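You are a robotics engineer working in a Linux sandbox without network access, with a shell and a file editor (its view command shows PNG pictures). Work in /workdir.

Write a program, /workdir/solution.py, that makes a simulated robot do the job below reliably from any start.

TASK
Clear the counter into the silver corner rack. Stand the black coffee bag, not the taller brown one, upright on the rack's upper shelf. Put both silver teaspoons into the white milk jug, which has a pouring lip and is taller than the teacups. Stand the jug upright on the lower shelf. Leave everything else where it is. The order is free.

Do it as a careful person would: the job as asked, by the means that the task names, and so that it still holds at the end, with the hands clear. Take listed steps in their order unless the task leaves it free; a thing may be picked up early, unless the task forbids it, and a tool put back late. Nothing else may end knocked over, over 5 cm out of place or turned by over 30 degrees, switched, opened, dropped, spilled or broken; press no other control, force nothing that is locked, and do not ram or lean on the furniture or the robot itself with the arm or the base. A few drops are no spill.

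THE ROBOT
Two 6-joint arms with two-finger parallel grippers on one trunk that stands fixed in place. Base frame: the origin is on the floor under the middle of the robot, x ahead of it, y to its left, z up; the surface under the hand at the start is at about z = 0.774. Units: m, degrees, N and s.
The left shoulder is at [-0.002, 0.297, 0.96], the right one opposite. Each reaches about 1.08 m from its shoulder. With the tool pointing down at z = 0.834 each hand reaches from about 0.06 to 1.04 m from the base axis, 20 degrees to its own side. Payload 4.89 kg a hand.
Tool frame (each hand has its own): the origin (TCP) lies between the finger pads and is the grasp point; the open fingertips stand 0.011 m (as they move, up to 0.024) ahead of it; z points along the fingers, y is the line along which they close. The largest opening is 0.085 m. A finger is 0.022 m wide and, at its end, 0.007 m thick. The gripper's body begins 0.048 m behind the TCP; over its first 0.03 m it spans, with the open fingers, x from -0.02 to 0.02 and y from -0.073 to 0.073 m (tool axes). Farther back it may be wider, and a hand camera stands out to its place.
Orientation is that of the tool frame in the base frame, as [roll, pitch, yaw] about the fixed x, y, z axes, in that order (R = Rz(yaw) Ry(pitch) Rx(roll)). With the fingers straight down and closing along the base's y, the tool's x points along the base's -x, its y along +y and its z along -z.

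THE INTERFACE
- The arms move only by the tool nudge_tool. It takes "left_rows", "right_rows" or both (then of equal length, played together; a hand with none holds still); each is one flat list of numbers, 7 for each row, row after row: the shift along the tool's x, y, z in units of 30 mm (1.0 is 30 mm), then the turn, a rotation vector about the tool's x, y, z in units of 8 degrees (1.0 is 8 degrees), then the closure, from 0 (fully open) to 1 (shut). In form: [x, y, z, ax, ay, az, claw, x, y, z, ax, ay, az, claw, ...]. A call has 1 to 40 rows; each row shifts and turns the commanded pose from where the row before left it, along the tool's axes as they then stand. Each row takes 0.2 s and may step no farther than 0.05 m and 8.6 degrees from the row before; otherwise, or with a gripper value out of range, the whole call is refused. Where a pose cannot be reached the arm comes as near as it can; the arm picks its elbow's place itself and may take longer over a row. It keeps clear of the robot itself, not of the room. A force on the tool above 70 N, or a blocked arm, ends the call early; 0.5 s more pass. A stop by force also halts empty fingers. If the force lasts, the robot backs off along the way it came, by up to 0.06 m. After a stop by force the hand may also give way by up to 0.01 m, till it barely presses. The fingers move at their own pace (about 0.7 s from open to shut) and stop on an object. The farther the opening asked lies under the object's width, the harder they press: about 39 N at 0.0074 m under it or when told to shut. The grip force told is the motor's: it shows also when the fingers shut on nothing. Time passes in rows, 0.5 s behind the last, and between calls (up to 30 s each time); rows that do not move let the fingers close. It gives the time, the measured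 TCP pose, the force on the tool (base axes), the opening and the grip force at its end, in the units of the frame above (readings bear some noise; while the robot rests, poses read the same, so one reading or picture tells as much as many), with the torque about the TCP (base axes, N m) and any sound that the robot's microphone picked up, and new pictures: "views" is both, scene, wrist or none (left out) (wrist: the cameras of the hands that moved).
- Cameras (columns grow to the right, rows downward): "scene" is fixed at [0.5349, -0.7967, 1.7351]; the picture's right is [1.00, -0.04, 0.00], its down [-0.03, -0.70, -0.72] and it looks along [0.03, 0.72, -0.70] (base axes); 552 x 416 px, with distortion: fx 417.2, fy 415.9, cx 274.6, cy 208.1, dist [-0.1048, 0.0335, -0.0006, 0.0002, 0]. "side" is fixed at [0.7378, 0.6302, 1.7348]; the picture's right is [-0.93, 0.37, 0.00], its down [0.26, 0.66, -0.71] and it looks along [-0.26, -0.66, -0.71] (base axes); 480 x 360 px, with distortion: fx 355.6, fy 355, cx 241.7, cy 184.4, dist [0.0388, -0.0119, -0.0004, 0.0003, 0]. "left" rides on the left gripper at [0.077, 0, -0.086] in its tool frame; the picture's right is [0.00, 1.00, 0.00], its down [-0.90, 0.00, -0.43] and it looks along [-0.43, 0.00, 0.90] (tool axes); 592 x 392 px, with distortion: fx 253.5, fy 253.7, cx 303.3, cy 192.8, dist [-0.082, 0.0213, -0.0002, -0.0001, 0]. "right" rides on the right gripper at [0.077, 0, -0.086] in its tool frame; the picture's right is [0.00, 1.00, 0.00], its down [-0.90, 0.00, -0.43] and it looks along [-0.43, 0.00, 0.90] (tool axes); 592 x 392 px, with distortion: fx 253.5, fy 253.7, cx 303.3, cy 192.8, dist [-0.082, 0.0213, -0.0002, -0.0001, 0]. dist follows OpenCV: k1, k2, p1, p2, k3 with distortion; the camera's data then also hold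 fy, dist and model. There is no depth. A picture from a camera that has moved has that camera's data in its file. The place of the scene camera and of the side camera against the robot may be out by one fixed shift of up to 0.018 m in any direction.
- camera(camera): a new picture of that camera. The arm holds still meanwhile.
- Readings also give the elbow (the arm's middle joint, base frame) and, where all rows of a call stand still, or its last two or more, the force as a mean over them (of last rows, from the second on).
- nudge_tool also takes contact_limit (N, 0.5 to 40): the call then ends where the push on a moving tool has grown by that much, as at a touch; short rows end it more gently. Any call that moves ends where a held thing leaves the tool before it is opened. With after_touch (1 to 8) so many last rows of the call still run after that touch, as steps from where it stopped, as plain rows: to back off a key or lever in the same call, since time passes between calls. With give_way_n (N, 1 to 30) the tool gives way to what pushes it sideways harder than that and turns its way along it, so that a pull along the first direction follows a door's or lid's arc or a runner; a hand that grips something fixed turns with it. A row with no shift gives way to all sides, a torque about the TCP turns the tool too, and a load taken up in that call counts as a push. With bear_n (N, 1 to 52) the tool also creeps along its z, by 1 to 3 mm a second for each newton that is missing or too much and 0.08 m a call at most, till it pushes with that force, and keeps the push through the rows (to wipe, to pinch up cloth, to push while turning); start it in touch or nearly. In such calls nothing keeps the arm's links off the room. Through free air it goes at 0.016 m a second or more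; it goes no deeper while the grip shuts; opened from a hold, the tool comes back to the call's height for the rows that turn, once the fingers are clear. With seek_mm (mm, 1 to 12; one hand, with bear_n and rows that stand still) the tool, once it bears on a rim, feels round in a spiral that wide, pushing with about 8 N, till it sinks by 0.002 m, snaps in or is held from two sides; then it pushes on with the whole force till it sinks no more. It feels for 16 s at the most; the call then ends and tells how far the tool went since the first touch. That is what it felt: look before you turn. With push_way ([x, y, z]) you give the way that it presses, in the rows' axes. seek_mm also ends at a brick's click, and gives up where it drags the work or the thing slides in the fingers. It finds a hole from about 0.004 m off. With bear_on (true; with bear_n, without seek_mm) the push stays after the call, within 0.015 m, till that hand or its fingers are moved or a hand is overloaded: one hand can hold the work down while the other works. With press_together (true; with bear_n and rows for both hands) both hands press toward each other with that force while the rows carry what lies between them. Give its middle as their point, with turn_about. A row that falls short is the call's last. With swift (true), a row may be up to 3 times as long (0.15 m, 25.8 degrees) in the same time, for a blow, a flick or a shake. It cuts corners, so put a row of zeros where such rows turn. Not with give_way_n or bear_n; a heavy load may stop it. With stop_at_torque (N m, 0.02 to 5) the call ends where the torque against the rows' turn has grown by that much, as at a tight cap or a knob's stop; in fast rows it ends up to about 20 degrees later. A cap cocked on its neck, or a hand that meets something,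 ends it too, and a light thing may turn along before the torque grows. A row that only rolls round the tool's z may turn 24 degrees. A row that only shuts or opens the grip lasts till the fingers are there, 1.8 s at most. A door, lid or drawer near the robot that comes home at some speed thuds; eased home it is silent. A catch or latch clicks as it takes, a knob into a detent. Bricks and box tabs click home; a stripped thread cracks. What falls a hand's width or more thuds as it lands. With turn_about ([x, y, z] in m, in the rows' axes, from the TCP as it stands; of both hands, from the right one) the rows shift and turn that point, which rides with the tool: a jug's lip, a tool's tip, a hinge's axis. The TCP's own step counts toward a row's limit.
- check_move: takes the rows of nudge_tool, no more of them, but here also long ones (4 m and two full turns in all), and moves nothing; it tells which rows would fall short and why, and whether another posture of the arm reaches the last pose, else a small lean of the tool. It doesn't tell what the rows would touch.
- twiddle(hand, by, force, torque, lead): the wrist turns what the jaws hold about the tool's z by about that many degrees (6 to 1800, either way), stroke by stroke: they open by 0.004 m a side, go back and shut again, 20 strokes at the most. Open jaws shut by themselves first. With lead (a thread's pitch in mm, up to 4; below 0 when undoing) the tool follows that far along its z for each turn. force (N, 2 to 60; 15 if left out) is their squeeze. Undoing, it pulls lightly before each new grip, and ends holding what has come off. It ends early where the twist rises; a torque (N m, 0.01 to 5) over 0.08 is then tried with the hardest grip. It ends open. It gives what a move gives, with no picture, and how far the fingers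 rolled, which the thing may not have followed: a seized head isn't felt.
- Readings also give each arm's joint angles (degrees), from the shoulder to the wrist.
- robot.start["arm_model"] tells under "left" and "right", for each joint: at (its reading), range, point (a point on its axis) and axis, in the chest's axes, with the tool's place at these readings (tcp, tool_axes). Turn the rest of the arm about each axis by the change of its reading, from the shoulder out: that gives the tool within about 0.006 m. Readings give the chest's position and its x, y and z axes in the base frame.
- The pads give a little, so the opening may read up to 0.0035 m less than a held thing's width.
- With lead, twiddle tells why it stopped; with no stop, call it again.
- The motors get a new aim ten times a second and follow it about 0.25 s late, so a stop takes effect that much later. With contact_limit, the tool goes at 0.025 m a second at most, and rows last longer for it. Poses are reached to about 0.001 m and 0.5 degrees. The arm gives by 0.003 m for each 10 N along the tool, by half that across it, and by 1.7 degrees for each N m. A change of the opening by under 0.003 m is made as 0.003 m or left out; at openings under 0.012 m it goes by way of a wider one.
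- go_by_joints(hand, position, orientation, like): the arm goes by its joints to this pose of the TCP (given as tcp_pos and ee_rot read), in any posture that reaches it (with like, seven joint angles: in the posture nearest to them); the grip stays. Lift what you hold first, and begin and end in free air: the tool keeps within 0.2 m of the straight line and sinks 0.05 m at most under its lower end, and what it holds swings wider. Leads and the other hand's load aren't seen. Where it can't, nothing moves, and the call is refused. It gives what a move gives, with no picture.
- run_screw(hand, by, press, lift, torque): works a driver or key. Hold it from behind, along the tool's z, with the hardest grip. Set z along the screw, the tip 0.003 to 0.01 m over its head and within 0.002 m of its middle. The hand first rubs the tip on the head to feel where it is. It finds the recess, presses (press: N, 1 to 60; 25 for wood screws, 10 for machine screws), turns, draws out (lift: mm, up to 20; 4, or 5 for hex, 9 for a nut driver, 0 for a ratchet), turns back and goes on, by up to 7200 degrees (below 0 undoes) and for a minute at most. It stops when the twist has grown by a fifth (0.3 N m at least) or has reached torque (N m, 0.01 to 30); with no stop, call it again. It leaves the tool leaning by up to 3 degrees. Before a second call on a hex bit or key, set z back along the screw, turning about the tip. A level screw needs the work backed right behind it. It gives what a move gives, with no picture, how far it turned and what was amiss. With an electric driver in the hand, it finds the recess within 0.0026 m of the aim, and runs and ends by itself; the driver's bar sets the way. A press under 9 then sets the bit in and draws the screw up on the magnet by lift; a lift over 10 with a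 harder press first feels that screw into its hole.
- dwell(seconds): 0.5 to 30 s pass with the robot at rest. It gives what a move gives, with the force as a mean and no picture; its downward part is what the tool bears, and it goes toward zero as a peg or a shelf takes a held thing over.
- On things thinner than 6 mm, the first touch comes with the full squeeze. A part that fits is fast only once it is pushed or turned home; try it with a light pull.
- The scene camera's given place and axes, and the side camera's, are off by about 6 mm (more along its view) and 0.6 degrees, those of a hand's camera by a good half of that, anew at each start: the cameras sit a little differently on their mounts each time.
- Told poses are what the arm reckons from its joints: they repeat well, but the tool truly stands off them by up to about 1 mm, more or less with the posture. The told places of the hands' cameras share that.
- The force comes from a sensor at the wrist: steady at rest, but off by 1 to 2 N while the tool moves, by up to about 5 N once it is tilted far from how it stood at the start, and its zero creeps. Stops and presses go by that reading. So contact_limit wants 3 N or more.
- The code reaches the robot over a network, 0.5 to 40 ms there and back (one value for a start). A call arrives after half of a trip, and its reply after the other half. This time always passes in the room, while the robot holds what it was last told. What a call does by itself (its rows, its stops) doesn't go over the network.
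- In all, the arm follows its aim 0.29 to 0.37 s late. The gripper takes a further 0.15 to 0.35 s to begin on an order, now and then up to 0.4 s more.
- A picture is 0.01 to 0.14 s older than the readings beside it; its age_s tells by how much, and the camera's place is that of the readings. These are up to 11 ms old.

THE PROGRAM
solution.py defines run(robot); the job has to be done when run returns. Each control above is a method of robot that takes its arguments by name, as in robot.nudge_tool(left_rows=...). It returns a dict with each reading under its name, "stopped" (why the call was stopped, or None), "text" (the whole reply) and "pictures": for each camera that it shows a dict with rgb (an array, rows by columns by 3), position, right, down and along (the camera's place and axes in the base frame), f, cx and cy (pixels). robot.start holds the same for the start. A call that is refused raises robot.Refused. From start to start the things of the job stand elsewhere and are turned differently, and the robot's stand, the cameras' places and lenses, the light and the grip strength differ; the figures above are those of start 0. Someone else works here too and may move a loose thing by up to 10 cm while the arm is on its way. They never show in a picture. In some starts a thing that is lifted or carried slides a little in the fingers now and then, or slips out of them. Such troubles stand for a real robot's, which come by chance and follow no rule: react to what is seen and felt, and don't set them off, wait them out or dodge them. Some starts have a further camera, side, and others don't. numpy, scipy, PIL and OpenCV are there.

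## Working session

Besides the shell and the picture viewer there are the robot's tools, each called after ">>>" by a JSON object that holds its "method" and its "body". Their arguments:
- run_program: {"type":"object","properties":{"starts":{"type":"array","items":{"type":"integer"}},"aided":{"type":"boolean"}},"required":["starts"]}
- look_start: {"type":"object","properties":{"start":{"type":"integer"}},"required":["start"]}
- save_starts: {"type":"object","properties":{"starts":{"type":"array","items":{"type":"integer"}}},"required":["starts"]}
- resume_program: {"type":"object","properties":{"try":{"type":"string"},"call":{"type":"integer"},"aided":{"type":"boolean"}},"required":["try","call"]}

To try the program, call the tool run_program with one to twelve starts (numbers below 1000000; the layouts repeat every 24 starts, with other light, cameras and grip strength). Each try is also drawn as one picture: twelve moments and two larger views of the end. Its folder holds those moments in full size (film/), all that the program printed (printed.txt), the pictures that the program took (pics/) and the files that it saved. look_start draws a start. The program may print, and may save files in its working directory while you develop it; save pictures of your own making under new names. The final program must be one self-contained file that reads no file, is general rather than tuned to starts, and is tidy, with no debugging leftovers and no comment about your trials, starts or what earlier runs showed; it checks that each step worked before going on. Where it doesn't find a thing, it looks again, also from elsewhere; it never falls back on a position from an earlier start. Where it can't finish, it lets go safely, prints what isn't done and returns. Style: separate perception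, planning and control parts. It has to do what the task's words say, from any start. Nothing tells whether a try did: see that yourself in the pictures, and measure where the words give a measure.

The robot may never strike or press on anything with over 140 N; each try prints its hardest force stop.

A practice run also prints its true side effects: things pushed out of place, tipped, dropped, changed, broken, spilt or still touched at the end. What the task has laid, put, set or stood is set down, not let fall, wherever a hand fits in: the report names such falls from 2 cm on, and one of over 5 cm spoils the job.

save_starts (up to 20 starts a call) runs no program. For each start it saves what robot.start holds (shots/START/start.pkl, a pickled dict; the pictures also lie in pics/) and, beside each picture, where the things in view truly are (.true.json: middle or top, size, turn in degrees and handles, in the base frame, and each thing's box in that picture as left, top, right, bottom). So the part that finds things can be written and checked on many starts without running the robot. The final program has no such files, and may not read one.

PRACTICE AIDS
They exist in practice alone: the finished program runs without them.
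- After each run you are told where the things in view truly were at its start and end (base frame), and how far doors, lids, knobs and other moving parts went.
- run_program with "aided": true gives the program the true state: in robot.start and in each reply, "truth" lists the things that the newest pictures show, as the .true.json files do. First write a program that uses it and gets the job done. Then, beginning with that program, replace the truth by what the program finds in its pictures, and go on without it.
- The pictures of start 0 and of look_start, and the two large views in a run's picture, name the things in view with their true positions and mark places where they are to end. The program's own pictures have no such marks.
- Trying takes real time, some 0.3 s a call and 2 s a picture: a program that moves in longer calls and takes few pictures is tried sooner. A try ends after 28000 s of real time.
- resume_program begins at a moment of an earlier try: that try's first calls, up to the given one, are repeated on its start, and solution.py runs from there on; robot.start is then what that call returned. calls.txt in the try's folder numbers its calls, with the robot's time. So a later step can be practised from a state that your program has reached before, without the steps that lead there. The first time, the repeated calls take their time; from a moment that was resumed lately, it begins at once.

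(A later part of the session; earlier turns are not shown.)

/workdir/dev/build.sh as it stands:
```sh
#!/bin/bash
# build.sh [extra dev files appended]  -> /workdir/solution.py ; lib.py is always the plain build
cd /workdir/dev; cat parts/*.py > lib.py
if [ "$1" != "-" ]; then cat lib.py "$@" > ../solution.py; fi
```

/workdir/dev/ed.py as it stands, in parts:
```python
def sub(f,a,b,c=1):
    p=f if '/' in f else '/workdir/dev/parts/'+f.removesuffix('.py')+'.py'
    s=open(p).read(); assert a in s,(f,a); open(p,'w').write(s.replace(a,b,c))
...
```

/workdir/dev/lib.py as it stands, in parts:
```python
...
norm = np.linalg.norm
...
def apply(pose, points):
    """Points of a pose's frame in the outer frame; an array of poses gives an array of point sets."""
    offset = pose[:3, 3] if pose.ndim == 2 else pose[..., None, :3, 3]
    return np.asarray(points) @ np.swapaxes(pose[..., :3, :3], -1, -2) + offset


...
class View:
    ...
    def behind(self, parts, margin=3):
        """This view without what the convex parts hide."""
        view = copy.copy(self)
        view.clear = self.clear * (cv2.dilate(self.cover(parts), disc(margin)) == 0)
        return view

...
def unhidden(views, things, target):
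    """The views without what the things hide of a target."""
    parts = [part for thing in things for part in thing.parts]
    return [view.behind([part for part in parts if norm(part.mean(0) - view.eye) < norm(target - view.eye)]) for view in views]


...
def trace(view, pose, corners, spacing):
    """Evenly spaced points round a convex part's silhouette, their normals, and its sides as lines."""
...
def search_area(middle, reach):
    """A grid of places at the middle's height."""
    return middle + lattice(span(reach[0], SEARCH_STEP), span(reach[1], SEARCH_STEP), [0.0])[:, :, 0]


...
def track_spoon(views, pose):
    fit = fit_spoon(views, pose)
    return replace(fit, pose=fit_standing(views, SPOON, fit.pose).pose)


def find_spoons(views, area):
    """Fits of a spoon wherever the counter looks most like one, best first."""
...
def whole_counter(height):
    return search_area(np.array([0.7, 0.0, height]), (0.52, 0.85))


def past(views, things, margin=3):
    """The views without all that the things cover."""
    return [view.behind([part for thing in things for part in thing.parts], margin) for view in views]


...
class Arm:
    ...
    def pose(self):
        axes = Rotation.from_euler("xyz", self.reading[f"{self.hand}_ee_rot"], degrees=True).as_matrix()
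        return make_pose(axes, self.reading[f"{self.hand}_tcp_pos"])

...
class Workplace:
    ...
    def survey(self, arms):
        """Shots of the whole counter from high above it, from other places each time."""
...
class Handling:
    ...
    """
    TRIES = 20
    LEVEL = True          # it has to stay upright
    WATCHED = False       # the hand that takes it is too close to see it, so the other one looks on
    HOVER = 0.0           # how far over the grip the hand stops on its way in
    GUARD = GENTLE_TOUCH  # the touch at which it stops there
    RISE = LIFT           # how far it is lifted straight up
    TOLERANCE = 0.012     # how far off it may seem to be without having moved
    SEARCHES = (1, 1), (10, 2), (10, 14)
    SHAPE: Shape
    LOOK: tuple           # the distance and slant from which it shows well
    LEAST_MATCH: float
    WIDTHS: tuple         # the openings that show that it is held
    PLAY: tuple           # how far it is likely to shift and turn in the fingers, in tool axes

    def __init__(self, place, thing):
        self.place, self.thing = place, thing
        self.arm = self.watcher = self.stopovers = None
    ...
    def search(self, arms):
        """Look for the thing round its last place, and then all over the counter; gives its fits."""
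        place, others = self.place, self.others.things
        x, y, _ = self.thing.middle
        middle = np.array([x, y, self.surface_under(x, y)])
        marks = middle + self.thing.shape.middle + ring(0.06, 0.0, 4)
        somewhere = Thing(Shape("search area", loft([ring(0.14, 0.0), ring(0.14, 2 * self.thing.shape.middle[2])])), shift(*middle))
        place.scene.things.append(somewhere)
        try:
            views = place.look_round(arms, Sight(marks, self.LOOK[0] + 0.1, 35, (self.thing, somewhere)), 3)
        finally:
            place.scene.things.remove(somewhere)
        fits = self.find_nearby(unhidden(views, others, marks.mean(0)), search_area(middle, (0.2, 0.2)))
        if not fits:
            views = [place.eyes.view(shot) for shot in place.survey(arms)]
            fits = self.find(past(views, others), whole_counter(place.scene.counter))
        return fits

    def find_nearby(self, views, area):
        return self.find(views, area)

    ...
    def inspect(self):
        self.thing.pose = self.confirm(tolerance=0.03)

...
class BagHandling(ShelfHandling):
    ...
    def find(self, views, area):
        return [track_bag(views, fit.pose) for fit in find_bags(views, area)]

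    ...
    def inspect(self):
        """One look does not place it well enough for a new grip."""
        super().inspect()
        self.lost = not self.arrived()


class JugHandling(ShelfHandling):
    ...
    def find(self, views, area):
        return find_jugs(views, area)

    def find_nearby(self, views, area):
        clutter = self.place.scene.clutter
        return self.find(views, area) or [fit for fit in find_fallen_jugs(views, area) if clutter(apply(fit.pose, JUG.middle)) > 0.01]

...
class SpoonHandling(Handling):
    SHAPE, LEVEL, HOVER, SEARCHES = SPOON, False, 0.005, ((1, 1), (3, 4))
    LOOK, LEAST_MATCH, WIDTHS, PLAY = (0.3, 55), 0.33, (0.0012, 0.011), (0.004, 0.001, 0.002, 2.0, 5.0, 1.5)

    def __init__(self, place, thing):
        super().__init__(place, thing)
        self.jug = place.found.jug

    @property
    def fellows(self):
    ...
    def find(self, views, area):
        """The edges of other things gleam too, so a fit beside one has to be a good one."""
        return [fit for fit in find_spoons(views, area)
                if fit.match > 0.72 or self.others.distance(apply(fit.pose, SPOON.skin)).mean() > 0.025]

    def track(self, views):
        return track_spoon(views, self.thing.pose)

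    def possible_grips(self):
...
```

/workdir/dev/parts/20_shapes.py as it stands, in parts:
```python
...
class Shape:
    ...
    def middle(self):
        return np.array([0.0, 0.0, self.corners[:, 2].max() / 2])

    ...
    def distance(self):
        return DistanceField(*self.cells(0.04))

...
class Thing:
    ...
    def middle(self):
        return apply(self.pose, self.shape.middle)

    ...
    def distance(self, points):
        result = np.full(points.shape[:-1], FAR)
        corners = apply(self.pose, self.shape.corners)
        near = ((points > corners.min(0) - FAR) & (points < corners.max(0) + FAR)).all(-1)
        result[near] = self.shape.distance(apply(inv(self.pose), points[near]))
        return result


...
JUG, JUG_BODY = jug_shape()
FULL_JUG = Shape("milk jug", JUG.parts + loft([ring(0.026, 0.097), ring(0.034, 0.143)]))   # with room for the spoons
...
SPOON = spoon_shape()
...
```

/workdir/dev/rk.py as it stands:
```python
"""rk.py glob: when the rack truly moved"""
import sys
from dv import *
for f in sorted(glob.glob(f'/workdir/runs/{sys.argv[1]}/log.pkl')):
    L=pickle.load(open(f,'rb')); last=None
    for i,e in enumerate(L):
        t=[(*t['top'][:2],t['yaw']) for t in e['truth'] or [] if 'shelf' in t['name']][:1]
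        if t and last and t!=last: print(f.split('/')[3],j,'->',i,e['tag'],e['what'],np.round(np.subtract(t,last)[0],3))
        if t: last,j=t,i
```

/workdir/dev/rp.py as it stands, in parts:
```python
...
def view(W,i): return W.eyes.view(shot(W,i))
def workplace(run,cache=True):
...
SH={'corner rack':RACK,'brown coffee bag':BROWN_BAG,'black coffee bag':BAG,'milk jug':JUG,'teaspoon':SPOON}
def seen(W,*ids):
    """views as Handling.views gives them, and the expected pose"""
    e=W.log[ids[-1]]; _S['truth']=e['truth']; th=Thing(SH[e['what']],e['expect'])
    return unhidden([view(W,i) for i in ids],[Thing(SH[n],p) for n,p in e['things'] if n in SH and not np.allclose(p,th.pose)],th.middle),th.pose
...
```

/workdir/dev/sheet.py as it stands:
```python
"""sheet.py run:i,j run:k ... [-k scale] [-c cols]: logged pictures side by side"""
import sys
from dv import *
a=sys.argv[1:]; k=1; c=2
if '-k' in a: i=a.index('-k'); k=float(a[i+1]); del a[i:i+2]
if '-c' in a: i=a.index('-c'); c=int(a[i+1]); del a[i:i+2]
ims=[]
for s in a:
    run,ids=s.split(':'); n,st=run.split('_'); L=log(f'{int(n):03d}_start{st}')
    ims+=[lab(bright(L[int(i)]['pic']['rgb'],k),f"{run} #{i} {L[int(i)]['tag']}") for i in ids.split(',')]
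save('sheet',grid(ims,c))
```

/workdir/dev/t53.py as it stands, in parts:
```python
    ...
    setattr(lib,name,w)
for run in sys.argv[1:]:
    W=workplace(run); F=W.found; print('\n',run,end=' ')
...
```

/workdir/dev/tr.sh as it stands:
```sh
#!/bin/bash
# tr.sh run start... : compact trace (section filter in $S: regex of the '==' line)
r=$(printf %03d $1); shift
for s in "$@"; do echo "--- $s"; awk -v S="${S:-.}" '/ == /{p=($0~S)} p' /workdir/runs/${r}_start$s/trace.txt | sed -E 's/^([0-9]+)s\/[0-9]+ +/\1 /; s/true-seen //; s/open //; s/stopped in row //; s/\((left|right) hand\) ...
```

```bash
cd /workdir/dev; export OMP_NUM_THREADS=1; grep -n "class DistanceField" -A22 parts/*.py | cut -d- -f3- | head -30
cat > t69.py <<'E'
from rp import *
import glob
def heaps(c,tile=16):
    cells=np.argwhere(c.values<=0)
    patches=ndimage.label(c.values<=c.step)[0][tuple(cells.T)]
    groups=np.unique(np.c_[patches,cells[:,:2]//tile],axis=0,return_inverse=True)[1].ravel()
    return [c.origin+cells[groups==g]*c.step for g in np.flatnonzero(np.bincount(groups)>30)]
for run in sys.argv[1:]:
    W=workplace(run); parts=heaps(W.scene.clutter); L=W.log
    M=lambda V:[v.behind(parts,3) for v in V]
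    def err(f,e):
        c=[t for t in e['truth'] or [] if t['name']=='teaspoon']
        if not c: return np.full(3,99.)
        m=apply(f.pose,SPOON.middle); t=min(c,key=lambda t:norm(t['centre']-m)); return (t['centre']-m)@f.pose[:3,:3]*1000
    for i,e in enumerate(L):
        if e['what']=='teaspoon' and e['tag']=='take':
            V,p=seen(W,i); a,b=track_spoon(V,p),track_spoon(M(V),p)
            print('T',run,i,*np.round([a.match,a.seen,*err(a,e)[:2],b.match,b.seen,*err(b,e)[:2]],2),flush=True)
    import re
    last=11
    for line in open(f'../runs/{run}/trace.txt'):
        m=re.search(r'#(\d+) find_spoons',line)
        if not m or int(m[1])<=11: continue
        i=int(m[1]); e=L[i]; n=10 if last==i-10 else 3; last=i
        things=[Thing(SH[k],p) for k,p in e['things'] if k in SH and (e['what']!='teaspoon' or not np.allclose(p,e['expect']))]
        things=[Thing(FULL_JUG,t.pose) if t.shape is JUG else t for t in things]
        V=[view(W,j) for j in range(i-n+1,i+1)]; mid=np.r_[e['expect'][:2,3],W.scene.counter]
        V,A=(past(V,things),whole_counter(W.scene.counter)) if n==10 else (unhidden(V,things,mid),search_area(mid,(.2,.2)))
        e=dict(truth=sum([L[j]['truth'] or [] for j in range(i-n+1,i+1)],[]))
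        print('F',run,i,n,[[(round(float(f.match),2),int(norm(err(f,e))),int(1000*W.found.rack.distance(apply(f.pose,SPOON.skin)).mean())) for f in low(VV,A)] for VV in (V,M(V))],flush=True)
E
python - <<'E'
import re
s=open('t69.py').read()
s=s.replace("for run in sys","import inspect; exec(inspect.getsource(lib.find_spoons).replace('find_spoons','low').replace('0.61','0.5'))\nfor run in sys",1)
open('t69.py','w').write(s)
E
cd ../runs; A=$(ls -d 046_*); B=$(ls -d 047_*); cd ../dev
(timeout 1500 python t69.py $A > t69a.txt 2>&1 &) ; timeout 560 python t69.py $B > t69b.txt 2>&1; wc -l t69?.txt; tail -2 t69b.txt
```

```text
parts/10_geometry.py:115:class DistanceField:
    """The distance to the filled cells of a grid."""

    def __init__(self, filled, origin, step):
        self.origin, self.step = np.asarray(origin), step
        self.last = np.array(filled.shape) - 1
        levels = np.arange(filled.shape[2], dtype=np.float32)
        sideways = np.dstack([cv2.distanceTransform(np.uint8(~layer), cv2.DIST_L2, 5) for layer in np.moveaxis(filled, 2, 0)])
        self.values = np.dstack([np.hypot(sideways, levels - level).min(2) for level in levels])
        self.values[filled] = 1 - ndimage.distance_transform_cdt(filled)[filled]
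        self.values *= step

    def __call__(self, points):
        cell = (points - self.origin) / self.step
        inside = np.clip(cell, 0, self.last)
        beyond = cell - inside
        index = (inside + 0.5).astype(np.intp)
        return (self.values[index[..., 0], index[..., 1], index[..., 2]]
                + 0.7 * self.step * np.sqrt(np.einsum("...i,...i", beyond, beyond)))

  195 t69a.txt
  143 t69b.txt
  338 total
F 047_start203 49 3 [[], []]
F 047_start203 59 10 [[(0.64, 268, 14), (0.55, 608, 80)], [(0.58, 215, 9), (0.52, 780, 80)]]
```

```bash
cd /workdir/dev; export OMP_NUM_THREADS=1; python rk.py '047_*'; S="bag" W=170 ./tr.sh 47 185
```

```text
047_start185 19 -> 20  black coffee bag [ 0.008 -0.012 -8.   ]
--- 185
40 == black coffee bag
40 plan right 0.9 [-0.85 -0.03 -0.53]
40 delivery (([0.852, -0.092, 1.033]), -139, 4)
76 #12 bag 0.53/1.0 moved 3 [0 1 0] yaw 1
84 #13 bag 0.48/1.0 moved 4 [-2 2 0] yaw 0
86 #14 bag 0.45/0.9 moved 5 [-3 2 0] yaw 0
88 #15 bag 0.48/0.7 moved 10 [-8 3 0] yaw -0
90 #16 bag 0.52/0.7 moved 3 [-5 13 -3] yaw 2 top 0.227
94 grip 4.5 44 Fz -0.3
94 delivery (([0.852, -0.092, 1.033]), -139, 4)
116 grip 4.4 34 Fz -3.2
126 grip 4.7 34 Fz -4.4
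126 #17 held 0.79/0.9 [4 3 6 1 13 -3] [-0 15 0.] yaw 16 tilt None/14 top 0.241
126 TROUBLE it has slid in the fingers in look_ahead
127 grip 4.3 34 Fz -4.7
127 delivery (([0.85 , -0.11 , 1.033]), -139, 3)
129 grip 4.6 34 Fz -4.3
133 grip 5.0 34 Fz -4.0
133 #18 held 0.74/0.9 [4 2 6 1 14 -3] [0 14 1.] yaw 1 top 0.232
142 stop 19 touch[-1.3, 1.0, -1.8] 0.0335
143 grip 5.2 34 Fz -1.6
143 down dz -2.6 0.0335
148 #20 stirred 0.42
154 #22 stirred 0.23
158 #24 stirred 0.26
163 #26 stirred 0.16
167 #28 stirred 0.09
172 #29 bag 0.63/1.0 moved 18 [-1 20 -4] yaw -1 top 0.226
```

```bash
cd /workdir/dev; export OMP_NUM_THREADS=1; python sheet.py 47_185:16,18,19,20,21,22,24,28,29 -c 3
```

```text
(no output)
```

View /workdir/view/sheet.png

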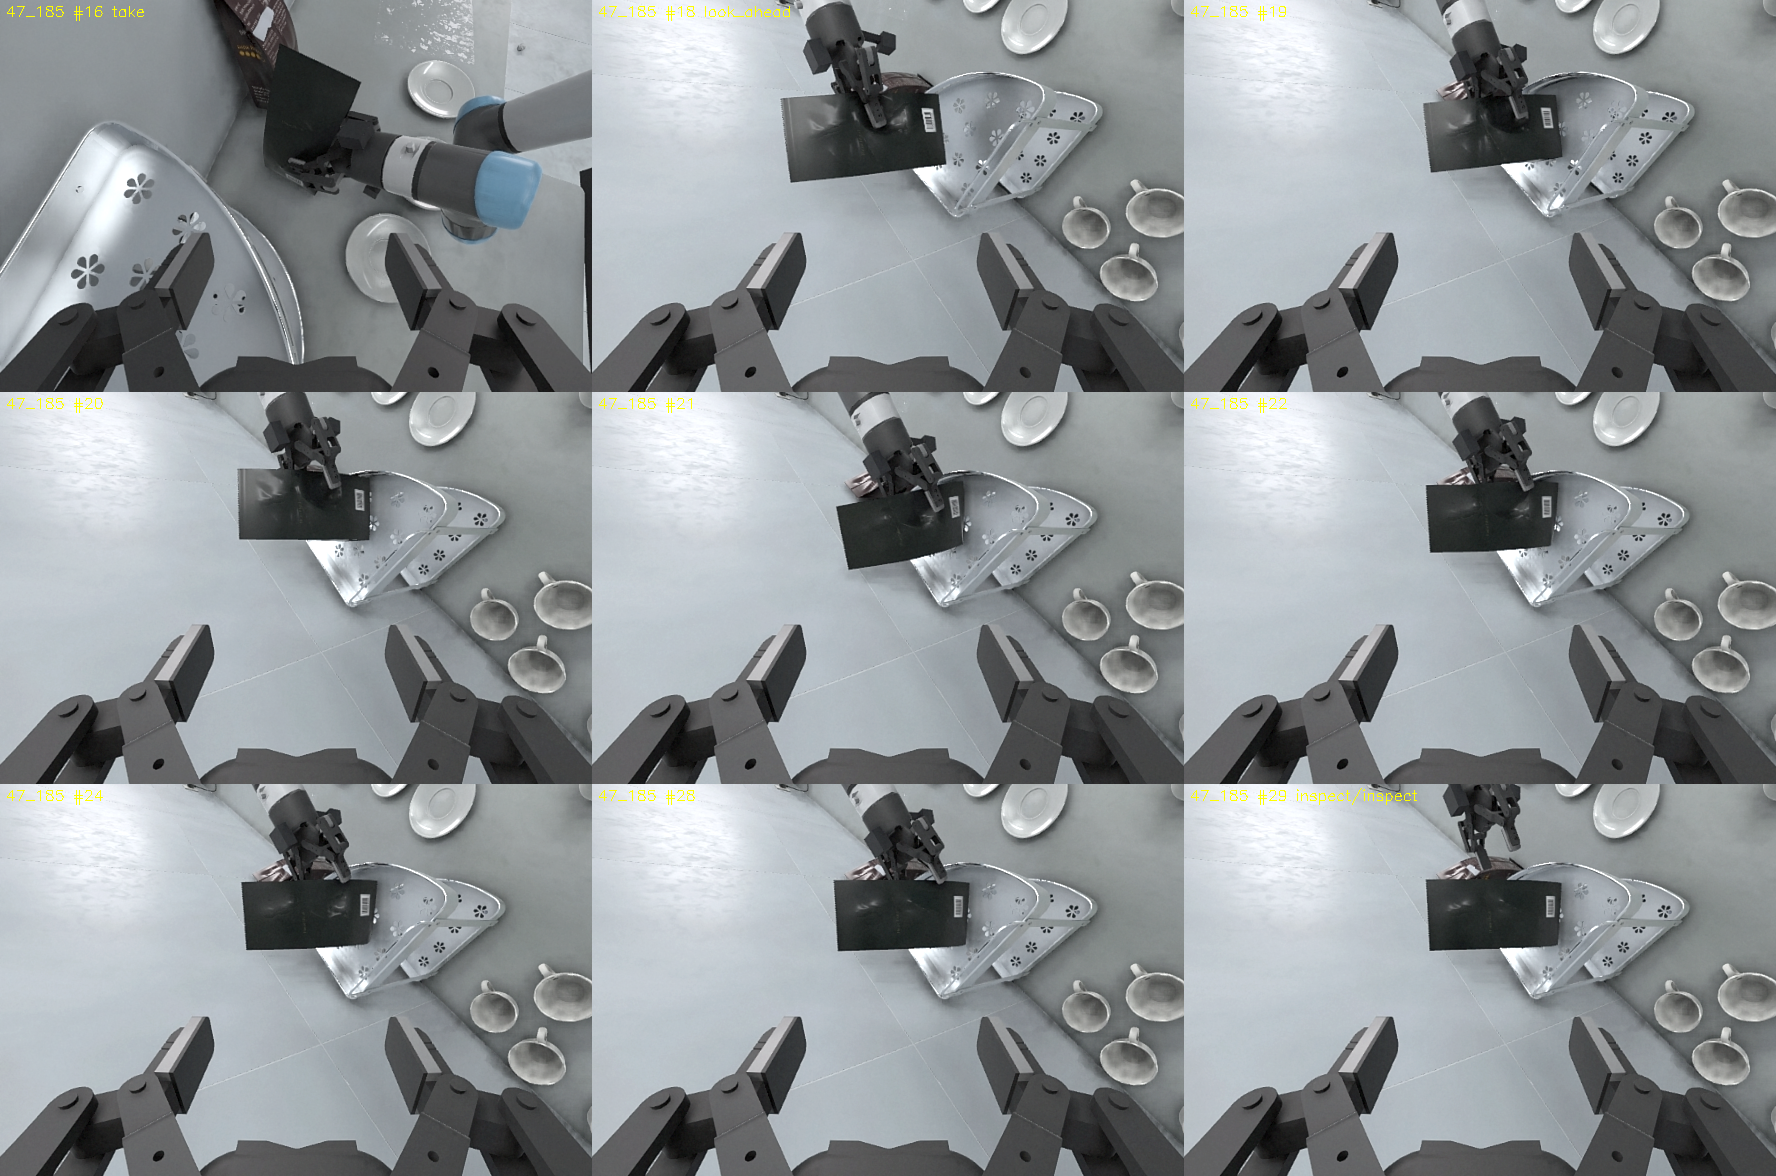

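```bash
cd /workdir/dev; sleep 200; pgrep -f t69.py; cat t69?.txt | python -c "
import sys,numpy as np
L=[l.split() for l in sys.stdin if l.startswith('T')]
A=np.array([[float(x) for x in l[3:]] for l in L]); ok=(A[:,0]>.3)|(A[:,4]>.3)
print(len(A),'match',A[ok][:,[0,4]].mean(0),'seen',A[ok][:,[1,5]].min(0))
for c in (2,3): print(np.percentile(abs(A[ok][:,[c,c+4]]),[50,90,98,100],axis=0).T)
for l,a in zip(L,A):
    if abs(a[2]-a[6])>3 or abs(a[3]-a[7])>1 or a[4]<a[0]-.05 or a[5]<a[1]-.1: print(*l[1:])
"; grep -h ^F t69?.txt | grep -v "\[\[\], \[\]\]" | sed 's/_start/_/; s/, / /g'
```

```text
252 match [0.7275     0.73322581] seen [0.71 0.69]
[[ 1.23    3.899  11.6014 22.43  ]
 [ 1.195   3.276   5.9102  6.78  ]]
[[0.68   2.01   3.3512 7.    ]
 [0.725  2.01   3.3512 7.    ]]
047_start193 73 0.49 0.94 1.01 -0.75 0.68 0.83 1.2 -0.76
047_start193 74 0.49 0.89 -2.23 -0.44 0.66 0.77 0.95 -0.57
047_start193 75 0.43 0.8 -1.59 -0.54 0.61 0.69 2.77 -0.69
047_start193 76 0.4 0.83 -11.2 -0.25 0.58 0.69 4.03 -0.78
047_start193 80 0.58 0.94 -17.89 -0.16 0.68 0.8 0.48 -0.84
047_start193 84 0.57 0.94 -21.5 0.07 0.68 0.83 0.53 -0.75
047_start193 88 0.58 0.94 -21.24 -0.14 0.69 0.83 1.0 -0.92
047_start193 92 0.55 0.94 -20.8 -0.07 0.68 0.89 0.84 -0.85
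047_start193 96 0.57 0.94 -22.43 -0.32 0.68 0.83 0.63 -1.22
F 046_169 41 3 [[(0.82 1 80)] [(0.82 1 80)]]
F 046_169 48 3 [[(0.81 3 80)] [(0.81 3 80)]]
F 046_169 55 3 [[(0.84 3 80)] [(0.84 3 80)]]
F 046_169 62 3 [[(0.93 1 80)] [(0.93 1 80)]]
F 046_170 45 3 [[(0.85 3 80)] [(0.85 3 80)]]
F 046_176 27 3 [[(0.9 2 80)] [(0.9 2 80)]]
F 046_176 34 3 [[(0.53 169 14)] [(0.53 169 14)]]
F 046_176 44 10 [[(0.61 298 14) (0.54 325 80)] [(0.6 295 13)]]
F 046_176 47 3 [[(0.57 304 11)] [(0.58 298 11)]]
F 046_176 57 10 [[] [(0.59 588 80)]]
F 046_176 60 3 [[(0.59 302 11)] [(0.59 300 12)]]
F 046_176 70 10 [[(0.59 327 80)] [(0.59 590 80)]]
F 046_176 73 3 [[(0.58 304 11)] [(0.58 299 11)]]
F 046_176 83 10 [[(0.63 301 14) (0.54 324 80)] [(0.62 293 13) (0.56 584 80)]]
F 046_176 86 3 [[(0.61 301 11)] [(0.61 301 11)]]
F 046_176 89 3 [[(0.55 312 13)] [(0.55 316 12)]]
F 046_176 99 10 [[(0.54 313 80)] [(0.52 588 80)]]
F 046_176 102 3 [[(0.63 293 10)] [(0.63 289 9)]]
F 046_176 105 3 [[(0.53 309 13)] [(0.53 309 13)]]
F 046_176 115 10 [[(0.58 327 80)] [(0.62 590 80)]]
F 046_176 128 10 [[(0.62 297 13) (0.56 329 80)] [(0.62 293 13) (0.53 586 80)]]
F 046_176 141 10 [[] [(0.57 589 80)]]
F 046_176 154 10 [[(0.58 328 80)] [(0.61 591 80)]]
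F 046_176 157 3 [[(0.51 287 10)] [(0.51 287 10)]]
F 046_176 167 10 [[(0.64 300 13) (0.54 406 80) (0.5 332 80)] [(0.63 300 13) (0.55 583 80)]]
F 046_176 180 10 [[] [(0.52 588 80)]]
F 046_176 193 10 [[(0.57 328 80) (0.51 471 53)] [(0.59 590 80) (0.51 663 80)]]
F 046_176 196 3 [[(0.5 288 11)] [(0.5 288 11)]]
F 046_176 206 10 [[(0.62 300 13) (0.55 462 48) (0.54 324 80)] [(0.61 292 13) (0.52 587 80)]]
F 046_176 219 10 [[] [(0.58 587 80)]]
F 046_176 226 3 [[(0.66 6 80) (0.52 252 80)] [(0.66 6 80)]]
F 046_176 243 3 [[(0.73 8 80)] [(0.74 8 80)]]
F 046_177 32 3 [[(0.92 3 80)] [(0.92 3 80)]]
F 046_179 26 3 [[(0.81 1 80)] [(0.89 1 80)]]
F 046_189 32 3 [[(0.93 3 80)] [(0.93 3 80)]]
F 046_189 47 3 [[(0.92 1 80) (0.52 167 80)] [(0.92 1 80)]]
F 046_191 37 3 [[(0.83 2 80)] [(0.83 2 80)]]
F 047_171 27 3 [[(0.92 3 80) (0.87 3 80)] [(0.92 3 80) (0.87 3 80)]]
F 047_171 66 10 [[(0.61 248 15) (0.5 690 80)] [(0.56 663 80) (0.54 596 80) (0.5 442 69)]]
F 047_184 59 10 [[(0.65 342 14)] [(0.53 745 80)]]
F 047_185 76 10 [[(0.65 372 10) (0.56 631 80)] [(0.57 232 80) (0.52 357 8) (0.5 863 80)]]
F 047_187 35 3 [[(0.64 3 80)] [(0.64 3 80)]]
F 047_187 60 3 [[(0.85 4 80)] [(0.85 4 80)]]
F 047_187 89 10 [[(0.58 501 80) (0.58 272 13) (0.5 676 80)] [(0.51 678 80)]]
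F 047_193 46 3 [[(0.71 0 80)] [(0.78 1 80)]]
F 047_193 56 10 [[(0.66 1 80) (0.64 259 13) (0.51 659 80)] [(0.79 1 80) (0.55 704 80) (0.51 659 80)]]
F 047_193 59 3 [[(0.63 1 80)] [(0.72 1 80)]]
F 047_193 69 10 [[(0.53 678 80)] [(0.71 1 80) (0.58 699 80) (0.5 515 80)]]
F 047_193 72 3 [[(0.63 1 80)] [(0.72 0 80)]]
F 047_193 79 3 [[(0.74 2 80) (0.57 173 80)] [(0.79 1 80)]]
F 047_193 83 3 [[(0.73 3 80) (0.57 171 80)] [(0.78 1 80)]]
F 047_193 87 3 [[(0.74 2 80) (0.57 172 80)] [(0.79 0 80)]]
F 047_193 91 3 [[(0.74 2 80) (0.57 170 80)] [(0.78 1 80)]]
F 047_193 95 3 [[(0.73 2 80) (0.56 169 80)] [(0.78 1 80)]]
F 047_193 99 3 [[(0.74 2 80) (0.56 170 80)] [(0.79 1 80)]]
F 047_193 106 3 [[(0.69 0 80)] [(0.8 0 80)]]
F 047_193 116 10 [[(0.57 254 14) (0.53 680 80) (0.51 661 80)] [(0.67 5 80) (0.58 703 80)]]
F 047_193 119 3 [[(0.6 1 80) (0.55 157 80)] [(0.7 0 80)]]
F 047_193 129 10 [[(0.64 258 13) (0.51 713 80)] [(0.69 7 80) (0.57 702 80) (0.54 448 61) (0.52 515 80)]]
F 047_193 132 3 [[(0.6 0 80) (0.56 159 80)] [(0.71 1 80)]]
F 047_193 142 10 [[(0.53 676 80) (0.52 194 11)] [(0.69 2 80) (0.55 700 80) (0.52 510 80)]]
F 047_193 145 3 [[(0.56 154 80)] [(0.69 0 80)]]
F 047_193 155 10 [[(0.56 258 14) (0.55 680 80)] [(0.66 3 80) (0.58 703 80)]]
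F 047_193 158 3 [[(0.66 1 80)] [(0.79 0 80)]]
F 047_193 168 10 [[(0.62 259 14)] [(0.69 5 80) (0.62 449 62) (0.57 705 80) (0.52 516 80)]]
F 047_193 171 3 [[(0.63 1 80)] [(0.76 0 80)]]
F 047_193 181 10 [[(0.53 678 80)] [(0.66 2 80) (0.57 522 80) (0.56 507 80) (0.55 699 80)]]
F 047_193 184 3 [[(0.66 1 80)] [(0.77 0 80)]]
F 047_193 194 10 [[(0.56 249 14) (0.55 676 80) (0.54 662 80)] [(0.62 6 80) (0.58 703 80) (0.54 662 80) (0.5 536 80)]]
F 047_193 213 10 [[(0.65 258 13) (0.52 610 80)] [(0.58 706 80) (0.53 448 63)]]
F 047_201 32 3 [[(0.91 3 80)] [(0.91 3 80)]]
F 047_201 69 3 [[(0.53 166 13)] [(0.53 166 13)]]
F 047_201 79 10 [[(0.64 313 13) (0.52 504 80)] [(0.56 774 80) (0.55 264 12) (0.55 498 66)]]
F 047_203 59 10 [[(0.64 268 14) (0.55 608 80)] [(0.58 215 9) (0.52 780 80)]]
```

```bash
cd /workdir/dev; export OMP_NUM_THREADS=1; cat ed.py; cp -r parts parts_v7; cat > e19.py <<'E'
from ed import *
sub('10_geometry','''                + 0.7 * self.step * np.sqrt(np.einsum("...i,...i", beyond, beyond)))
''','''                + 0.7 * self.step * np.sqrt(np.einsum("...i,...i", beyond, beyond)))

    def parts(self):
        """The filled cells as groups of points that hang together and are nearly convex."""
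        cells = np.argwhere(self.values <= 0)
        patches = ndimage.label(self.values <= self.step)[0][tuple(cells.T)]
        groups = np.unique(np.c_[patches, cells[:, :2] // 16], axis=0, return_inverse=True)[1].ravel()
        return [self.origin + cells[groups == group] * self.step for group in np.flatnonzero(np.bincount(groups) > 30)]
''')
sub('80_job','''        """Look for the thing round its last place, and then all over the counter; gives its fits."""
        place, others = self.place, self.others.things
        x, y, _ = self.thing.middle
''','''        """Look for the thing round its last place, and then all over the counter; gives its fits."""
        place = self.place
        fits = self.search_round(arms, *self.thing.middle[:2])
        if not fits:
            views = past([place.eyes.view(shot) for shot in place.survey(arms)], self.others.things)
            for fit in self.find(views, whole_counter(place.scene.counter)):
                fits = [fit] if fit.match > self.SURE_MATCH else self.search_round(arms, *fit.pose[:2, 3])
                if fits:
                    break
        return fits

    def search_round(self, arms, x, y):
        place = self.place
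''')
sub('80_job','''        fits = self.find_nearby(unhidden(views, others, marks.mean(0)), search_area(middle, (0.2, 0.2)))
        if not fits:
            views = [place.eyes.view(shot) for shot in place.survey(arms)]
            fits = self.find(past(views, others), whole_counter(place.scene.counter))
        return fits
''','''        return self.find_nearby(unhidden(views, self.others.things, marks.mean(0)), search_area(middle, (0.2, 0.2)))
''')
sub('80_job','''    SEARCHES = (1, 1), (10, 2), (10, 14)
''','''    SURE_MATCH = 0.0      # a find that is no better than this may be a false one
    SEARCHES = (1, 1), (10, 2), (10, 14)
''')
sub('80_job','''    SHAPE, LEVEL, HOVER, SEARCHES = SPOON, False, 0.005, ((1, 1), (3, 4))''','''    SHAPE, LEVEL, HOVER, SURE_MATCH, SEARCHES = SPOON, False, 0.005, 0.72, ((1, 1), (3, 4))''')
sub('80_job','''        """The edges of other things gleam too, so a fit beside one has to be a good one."""
        return [fit for fit in find_spoons(views, area)
                if fit.match > 0.72 or self.others.distance(apply(fit.pose, SPOON.skin)).mean() > 0.025]

    def track(self, views):
        return track_spoon(views, self.thing.pose)
''','''        """The rack's edge gleams too, so a fit beside it has to be a good one."""
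        return [fit for fit in find_spoons(self.past_clutter(views), area)
                if fit.match > self.SURE_MATCH or self.place.found.rack.distance(apply(fit.pose, SPOON.skin)).mean() > 0.025]

    def track(self, views):
        return track_spoon(self.past_clutter(views), self.thing.pose)

    def past_clutter(self, views):
        parts = self.place.scene.clutter.parts()
        return [view.behind(parts) for view in views]
''')
E
python e19.py && ./build.sh && python lint.py; S=teaspoon W=170 ./tr.sh 47 212; sed -n '/^def in_jug/,/^def stopovers/p' parts/55_transfers.py
```

```text
def sub(f,a,b,c=1):
    p=f if '/' in f else '/workdir/dev/parts/'+f.removesuffix('.py')+'.py'
    s=open(p).read(); assert a in s,(f,a); open(p,'w').write(s.replace(a,b,c))
def between(f,a,b,new):
    """replace from the start of a up to (not including) b; b=None: to the end"""
    p=f if '/' in f else '/workdir/dev/parts/'+f.removesuffix('.py')+'.py'
    s=open(p).read(); i=s.index(a); j=len(s) if b is None else s.index(b,i+len(a)); open(p,'w').write(s[:i]+new+s[j:])
unused local surface_under x
unused local surface_under y
undefined []
longest 136 2547
[]
--- 212
162 == teaspoon
162 plan left 5.0 [0.57 -0 -0.82]
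162 delivery (([0.526, -0.11 , 0.851]), 50, 3)
174 #29 spoon 0.83/1.0 moved 2 [-1 0 0] yaw 0
176 #30 spoon 0.81/1.0 moved 1 [-1 0 0] yaw -0
178 #31 spoon 0.67/1.0 moved 0 [-2 0 0] yaw -1
180 #32 spoon 0.61/0.8 moved 2 [-3 2 0] yaw -4
183 stop 8 touch [-0.1, -1.8, 2.4] 0.0176
185 delivery (([0.526, -0.11 , 0.851]), 50, 3)
199 #33 jug 0.54/1.0 moved 2 [1 -1 -1] yaw 4
199 #35 held 0.42/1.1 [-2 -0 -1 -0 1 0] [1 1 1.] yaw -1 tilt 86/85
213 stop 18 touch [3.0, 1.4, -0.4] 0.0076
213 #36 jug 0.61/0.8 moved 1 [1 -0 -1] yaw 2
213 down dz 1.8 0.0076
220 #38 handle 0.53/2.0 [-8 7 8] yaw -10 tilt 73/117
220 == teaspoon
220 plan left 6.0 [0.57 -0 -0.82]
220 delivery (([0.537, -0.104, 0.851]), 80, 3)
232 #39 spoon 0.73/1.0 moved 6 [0 1 0] yaw 0
234 #40 spoon 0.63/1.0 moved 1 [0 1 0] yaw 1
236 #41 spoon 0.57/1.0 moved 2 [1 -1 0] yaw 3
238 #42 spoon 0.51/1.0 moved 1 [1 -2 0] yaw 4
240 stop 9 touch [1.7, 1.6, -0.8] 0.0184
243 delivery (([0.537, -0.104, 0.851]), 80, 3)
261 #43 jug 0.49/1.0 moved 3 [2 -1 -1] yaw 4
261 #45 held 0.44/1.0 [-1 -0 -1 0 2 -0] [1 -0 -1.] yaw -5 tilt 86/83
275 stop 16 touch [2.1, 2.0, -0.2] 0.0076
276 stop 3 touch [1.6, 1.9, -0.9] 0.0076
276 TROUBLE it does not go in in set_down
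281 delivery (([0.542, -0.103, 0.851]), 110, 2)
285 #46 jug 0.54/1.0 moved 3 [2 -1 -1] yaw 4
285 #48 held 0.45/1.1 [-0 -0 0 -0 2 0] [1 1 0.] yaw -12 tilt 87/86
298 stop 17 touch [0.3, 2.3, -0.2] 0.0076
300 stop 3 touch [1.1, 2.3, -0.3] 0.0076
300 TROUBLE it does not go in in set_down
304 delivery (([0.531, -0.104, 0.85 ]), 50, 3)
310 #49 jug 0.51/1.0 moved 3 [2 -1 -1] yaw 4
310 #51 held 0.48/1.1 [-1 -0 1 0 3 0] [0 0 1.] yaw -0 tilt 81/79
328 stop 36 touch [1.9, 1.7, -1.7] 0.0076
328 #52 jug 0.51/0.9 moved 2 [1 -1 -1] yaw 2
328 down dz 3.8 0.0076
334 #54 handle 0.51/2.0 [-1 -1 3] yaw -22 tilt 68/118
350 find_rack 3 (([0.869, -0.13 , 0.775]), -96.0)
def in_jug(jug, handle=None):
    """Poses of a spoon that stands on its bowl in the jug, leaning away from the hand.

    If another's handle already leans on the rim, the hand does not come from that side,
    and the bowl steps away from it once it is through the neck.
    """
    away = np.zeros(3) if handle is None else unit((jug[:3, 3] - handle) * (1, 1, 0))
    aside = 0.011 * away
    way = [0 * UP, 0.015 * UP, 0.045 * UP - aside, (0.115 if handle is None else 0.15) * UP - aside]
    rows = []
    for yaw, lean in itertools.product(range(0, 360, 10), (4, 10, 16)):
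        pose = shift(*aside) @ jug @ shift(z=0.05) @ turn("z", yaw) @ turn("y", 90 - lean) @ shift(-0.026, 0.0, -0.007)
        over_handle = max(-away @ pose[:3, 2], 0.0)
        if over_handle < 0.7:
            rows.append((pose, (lean / 12) ** 2 + 4 * over_handle, way))
    return Places(*columns(rows))


def stopovers(scene, near):
```

```bash
cd /workdir/dev; ./build.sh tracing.py; df -h /workdir | tail -1; du -sh ../runs
```

```text
/dev/vda        252G  9.5G   72G  12% /
7.9G	../runs
```

>>> {"method": "run_program", "body": {"starts": [193,240,242,244,246,247,248,250,252,261], "aided": true}}

```text
start 193: the program ran to its end; ended at 1060 s after 410 calls; force stops 0; side effects: none; picture: runs/048_start193/film.png
truly, at the start (base frame, m): coffee bag middle [0.941, -0.308, 0.893], turned -92.0 degrees; corner rack upper shelf top [0.86, -0.013, 1.04], turned -92.0 degrees; teaspoon middle [0.357, 0.114, 0.784], turned -117.0 degrees; milk jug middle [0.589, 0.114, 0.827], turned -49.0 degrees; teaspoon middle [0.475, 0.428, 0.784], turned 65.0 degrees; corner rack lower shelf top [0.86, -0.013, 0.79], turned -92.0 degrees
truly, at the end (base frame, m): coffee bag middle [0.87, -0.026, 1.155]; corner rack upper shelf top [0.86, -0.013, 1.04], turned -92.0 degrees; teaspoon middle [0.808, -0.041, 0.865], turned 38.0 degrees; milk jug middle [0.833, -0.045, 0.84], turned -53.0 degrees; teaspoon middle [0.811, -0.025, 0.862], turned -6.0 degrees; corner rack lower shelf top [0.86, -0.013, 0.79], turned -92.0 degrees
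truly, parts that move: kitchen scale tare button slides from 0 (shut) to 2 (open) mm: -0 at the start, -0 to -0 on the way, -0 at the end
Done: the black coffee bag on the upper shelf.
teaspoon: stopped in row 7 (left hand): the held thing left the tool; the commanded pose is now the measured one
teaspoon: stopped in row 4 (right hand): the held thing left the tool; the commanded pose is now the measured one
Done: the first teaspoon in the jug.
teaspoon: the fingers did not get it by its edges
teaspoon: stopped in row 14 (left hand): the held thing left the tool; the commanded pose is now the measured one
teaspoon: stopped in row 10 (left hand): the held thing left the tool; the commanded pose is now the measured one
teaspoon: it has turned over in the fingers
teaspoon: it is not where it was expected
Done: the second teaspoon in the jug.
Done: the jug on the lower shelf.

start 240: the program ran to its end; ended at 495 s after 213 calls; force stops 0; side effects: none; picture: runs/048_start240/film.png
truly, at the start (base frame, m): coffee bag middle [0.8, -0.383, 0.894], turned 26.0 degrees; corner rack upper shelf top [0.852, -0.065, 1.042], turned -91.0 degrees; teaspoon middle [0.349, 0.082, 0.786], turned 30.0 degrees; milk jug middle [0.519, -0.068, 0.828], turned -165.0 degrees; teaspoon middle [0.297, 0.253, 0.786], turned -74.0 degrees; corner rack lower shelf top [0.852, -0.065, 0.792], turned -91.0 degrees
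truly, at the end (base frame, m): coffee bag middle [0.833, -0.054, 1.156]; corner rack upper shelf top [0.852, -0.065, 1.042], turned -91.0 degrees; teaspoon middle [0.823, -0.081, 0.864], turned 178.0 degrees; milk jug middle [0.825, -0.094, 0.842], turned -47.0 degrees; teaspoon middle [0.826, -0.086, 0.866], turned 154.0 degrees; corner rack lower shelf top [0.852, -0.065, 0.792], turned -91.0 degrees
truly, parts that move: kitchen scale tare button slides from 0 (shut) to 2 (open) mm: -0 at the start, -0 to -0 on the way, -0 at the end
Done: the black coffee bag on the upper shelf.
teaspoon: stopped in row 11 (right hand): the held thing left the tool; the commanded pose is now the measured one
Done: the first teaspoon in the jug.
Done: the second teaspoon in the jug.
Done: the jug on the lower shelf.

start 242: the program ran to its end; ended at 548 s after 228 calls; force stops 0; side effects: none; picture: runs/048_start242/film.png
truly, at the start (base frame, m): coffee bag middle [0.864, -0.322, 0.897], turned -80.0 degrees; corner rack upper shelf top [0.918, 0.123, 1.044], turned -92.0 degrees; teaspoon middle [0.339, 0.056, 0.788], turned 150.0 degrees; milk jug middle [0.6, 0.27, 0.831], turned -159.0 degrees; teaspoon middle [0.334, 0.278, 0.788], turned 100.0 degrees; corner rack lower shelf top [0.918, 0.123, 0.794], turned -92.0 degrees
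truly, at the end (base frame, m): coffee bag middle [0.926, 0.107, 1.158]; corner rack upper shelf top [0.918, 0.123, 1.044], turned -92.0 degrees; teaspoon middle [0.872, 0.074, 0.866], turned 55.0 degrees; milk jug middle [0.888, 0.102, 0.844], turned 55.0 degrees; teaspoon middle [0.865, 0.071, 0.868], turned 49.0 degrees; corner rack lower shelf top [0.918, 0.123, 0.794], turned -92.0 degrees
truly, parts that move: kitchen scale tare button slides from 0 (shut) to 2 (open) mm: -0 at the start, -0 to -0 on the way, -0 at the end; crockery cupboard door turns from 0 (shut) to 90 (open) degrees: 0 at the start, 0 to 0 on the way, 0 at the end
Done: the black coffee bag on the upper shelf.
Done: the first teaspoon in the jug.
Done: the second teaspoon in the jug.
Done: the jug on the lower shelf.

start 244: the program ran to its end; ended at 449 s after 204 calls; force stops 0; side effects: none; picture: runs/048_start244/film.png
truly, at the start (base frame, m): coffee bag middle [0.856, -0.315, 0.894], turned -179.0 degrees; corner rack upper shelf top [0.861, -0.055, 1.041], turned -93.0 degrees; teaspoon middle [0.327, -0.291, 0.785], turned -127.0 degrees; milk jug middle [0.483, -0.058, 0.828], turned 88.0 degrees; teaspoon middle [0.413, 0.117, 0.785], turned -40.0 degrees; corner rack lower shelf top [0.861, -0.055, 0.791], turned -93.0 degrees
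truly, at the end (base frame, m): coffee bag middle [0.87, -0.068, 1.155]; corner rack upper shelf top [0.861, -0.055, 1.041], turned -93.0 degrees; teaspoon middle [0.851, -0.068, 0.864], turned -137.0 degrees; milk jug middle [0.852, -0.059, 0.841], turned 55.0 degrees; teaspoon middle [0.851, -0.063, 0.865], turned -128.0 degrees; corner rack lower shelf top [0.861, -0.055, 0.791], turned -93.0 degrees
truly, parts that move: kitchen scale tare button slides from 0 (shut) to 2 (open) mm: -0 at the start, -0 to -0 on the way, -0 at the end
Done: the black coffee bag on the upper shelf.
Done: the first teaspoon in the jug.
Done: the second teaspoon in the jug.
Done: the jug on the lower shelf.

start 246: the program ran to its end; ended at 440 s after 184 calls; force stops 0; side effects: none; picture: runs/048_start246/film.png
truly, at the start (base frame, m): coffee bag middle [0.833, -0.299, 0.892], turned 7.0 degrees; corner rack upper shelf top [0.853, 0.032, 1.039], turned -86.0 degrees; teaspoon middle [0.365, -0.139, 0.783], turned -155.0 degrees; milk jug middle [0.525, 0.043, 0.826], turned -15.0 degrees; teaspoon middle [0.366, 0.34, 0.783], turned 144.0 degrees; corner rack lower shelf top [0.853, 0.032, 0.789], turned -86.0 degrees
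truly, at the end (base frame, m): coffee bag middle [0.835, 0.045, 1.153]; corner rack upper shelf top [0.853, 0.032, 1.039], turned -86.0 degrees; teaspoon middle [0.828, -0.007, 0.86], turned -174.0 degrees; milk jug middle [0.837, -0.007, 0.839], turned -2.0 degrees; teaspoon middle [0.831, -0.001, 0.862], turned -161.0 degrees; corner rack lower shelf top [0.853, 0.032, 0.789], turned -86.0 degrees
truly, parts that move: kitchen scale tare button slides from 0 (shut) to 2 (open) mm: -0 at the start, -0 to -0 on the way, -0 at the end
Done: the black coffee bag on the upper shelf.
Done: the first teaspoon in the jug.
Done: the second teaspoon in the jug.
Done: the jug on the lower shelf.

start 247: the program ran to its end; ended at 436 s after 185 calls; force stops 0; side effects: none; picture: runs/048_start247/film.png
truly, at the start (base frame, m): coffee bag middle [0.822, -0.268, 0.89], turned 163.0 degrees; corner rack upper shelf top [0.85, -0.021, 1.038], turned -92.0 degrees; teaspoon middle [0.384, -0.17, 0.781], turned -98.0 degrees; milk jug middle [0.571, 0.023, 0.824], turned 59.0 degrees; teaspoon middle [0.361, 0.075, 0.781], turned -127.0 degrees; corner rack lower shelf top [0.85, -0.021, 0.788], turned -92.0 degrees
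truly, at the end (base frame, m): coffee bag middle [0.861, -0.033, 1.152]; corner rack upper shelf top [0.85, -0.021, 1.038], turned -92.0 degrees; teaspoon middle [0.809, -0.073, 0.859], turned 75.0 degrees; milk jug middle [0.818, -0.039, 0.838], turned 75.0 degrees; teaspoon middle [0.808, -0.068, 0.859], turned 69.0 degrees; corner rack lower shelf top [0.85, -0.021, 0.788], turned -92.0 degrees
truly, parts that move: kitchen scale tare button slides from 0 (shut) to 2 (open) mm: -0 at the start, -0 to -0 on the way, -0 at the end
Done: the black coffee bag on the upper shelf.
Done: the first teaspoon in the jug.
Done: the second teaspoon in the jug.
Done: the jug on the lower shelf.

start 248: the program ran to its end; ended at 743 s after 321 calls; force stops 0; side effects: none; picture: runs/048_start248/film.png
truly, at the start (base frame, m): coffee bag middle [1.014, -0.28, 0.885], turned 140.0 degrees; corner rack upper shelf top [0.949, -0.033, 1.033], turned -84.0 degrees; teaspoon middle [0.434, -0.216, 0.776], turned -9.0 degrees; milk jug middle [0.645, 0.027, 0.819], turned 81.0 degrees; teaspoon middle [0.392, 0.414, 0.776], turned 8.0 degrees; corner rack lower shelf top [0.949, -0.033, 0.783], turned -84.0 degrees
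truly, at the end (base frame, m): coffee bag middle [0.961, -0.044, 1.146]; corner rack upper shelf top [0.949, -0.033, 1.033], turned -84.0 degrees; teaspoon middle [0.897, -0.077, 0.857], turned 10.0 degrees; milk jug middle [0.935, -0.073, 0.833], turned 2.0 degrees; teaspoon middle [0.906, -0.072, 0.852], turned -3.0 degrees; corner rack lower shelf top [0.949, -0.033, 0.783], turned -84.0 degrees
truly, parts that move: kitchen scale tare button slides from 0 (shut) to 2 (open) mm: -0 at the start, -0 to -0 on the way, -0 at the end
Done: the black coffee bag on the upper shelf.
teaspoon: stopped in row 9 (left hand): the held thing left the tool; the commanded pose is now the measured one
teaspoon: it has slid in the fingers
Done: the first teaspoon in the jug.
teaspoon: stopped in row 15 (left hand): the held thing left the tool; the commanded pose is now the measured one
Done: the second teaspoon in the jug.
milk jug: stopped in row 7 (right hand): the held thing left the tool; the commanded pose is now the measured one
milk jug: it has slid in the fingers
milk jug: there is no way to its place
Done: the jug on the lower shelf.

start 250: the program ran to its end; ended at 561 s after 245 calls; force stops 0; side effects: none; picture: runs/048_start250/film.png
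truly, at the start (base frame, m): coffee bag middle [0.876, -0.265, 0.882], turned 22.0 degrees; corner rack upper shelf top [0.879, 0.004, 1.029], turned -89.0 degrees; teaspoon middle [0.298, -0.126, 0.773], turned 70.0 degrees; milk jug middle [0.593, 0.131, 0.816], turned 49.0 degrees; teaspoon middle [0.291, 0.399, 0.773], turned -46.0 degrees; corner rack lower shelf top [0.879, 0.004, 0.779], turned -89.0 degrees
truly, at the end (base frame, m): coffee bag middle [0.863, 0.019, 1.143]; corner rack upper shelf top [0.879, 0.004, 1.029], turned -89.0 degrees; teaspoon middle [0.822, -0.039, 0.853], turned 16.0 degrees; milk jug middle [0.859, -0.028, 0.829], turned 17.0 degrees; teaspoon middle [0.828, -0.034, 0.851], turned 15.0 degrees; corner rack lower shelf top [0.879, 0.004, 0.779], turned -89.0 degrees
truly, parts that move: kitchen scale tare button slides from 0 (shut) to 2 (open) mm: -0 at the start, -0 to -0 on the way, -0 at the end
Done: the black coffee bag on the upper shelf.
Done: the first teaspoon in the jug.
teaspoon: the right arm fell short
Done: the second teaspoon in the jug.
Done: the jug on the lower shelf.

start 252: the program ran to its end; ended at 609 s after 283 calls; force stops 0; side effects: none; picture: runs/048_start252/film.png
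truly, at the start (base frame, m): coffee bag middle [0.93, -0.192, 0.887], turned 56.0 degrees; corner rack upper shelf top [0.91, 0.06, 1.035], turned -87.0 degrees; teaspoon middle [0.345, 0.013, 0.778], turned 38.0 degrees; milk jug middle [0.663, 0.162, 0.821], turned 136.0 degrees; teaspoon middle [0.361, 0.192, 0.778], turned 114.0 degrees; corner rack lower shelf top [0.91, 0.06, 0.785], turned -87.0 degrees
truly, at the end (base frame, m): coffee bag middle [0.891, 0.069, 1.149]; corner rack upper shelf top [0.91, 0.06, 1.035], turned -87.0 degrees; teaspoon middle [0.886, 0.023, 0.855], turned -153.0 degrees; milk jug middle [0.875, 0.041, 0.835], turned 93.0 degrees; teaspoon middle [0.88, 0.005, 0.857], turned 72.0 degrees; corner rack lower shelf top [0.91, 0.06, 0.785], turned -87.0 degrees
truly, parts that move: kitchen scale tare button slides from 0 (shut) to 2 (open) mm: -0 at the start, -0 to -0 on the way, -0 at the end
Done: the black coffee bag on the upper shelf.
teaspoon: it is not where it was expected
teaspoon: it does not show in the jug
Done: the first teaspoon in the jug.
teaspoon: the fingers did not get it by its edges
Done: the second teaspoon in the jug.
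Done: the jug on the lower shelf.

start 261: the program ran to its end; ended at 534 s after 228 calls; force stops 0; side effects: none; picture: runs/048_start261/film.png
truly, at the start (base frame, m): coffee bag middle [0.872, -0.233, 0.895], turned -87.0 degrees; corner rack upper shelf top [0.867, 0.116, 1.042], turned -84.0 degrees; teaspoon middle [0.397, 0.009, 0.786], turned 175.0 degrees; milk jug middle [0.559, 0.085, 0.829], turned 133.0 degrees; teaspoon middle [0.348, 0.457, 0.786], turned 50.0 degrees; corner rack lower shelf top [0.867, 0.116, 0.792], turned -84.0 degrees
truly, at the end (base frame, m): coffee bag middle [0.879, 0.109, 1.156]; corner rack upper shelf top [0.867, 0.116, 1.042], turned -84.0 degrees; teaspoon middle [0.842, 0.079, 0.863], turned 173.0 degrees; milk jug middle [0.837, 0.095, 0.842], turned 79.0 degrees; teaspoon middle [0.85, 0.072, 0.867], turned 158.0 degrees; corner rack lower shelf top [0.867, 0.116, 0.792], turned -84.0 degrees
truly, parts that move: kitchen scale tare button slides from 0 (shut) to 2 (open) mm: -0 at the start, -0 to -0 on the way, -0 at the end
Done: the black coffee bag on the upper shelf.
Done: the first teaspoon in the jug.
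Done: the second teaspoon in the jug.
Done: the jug on the lower shelf.
```

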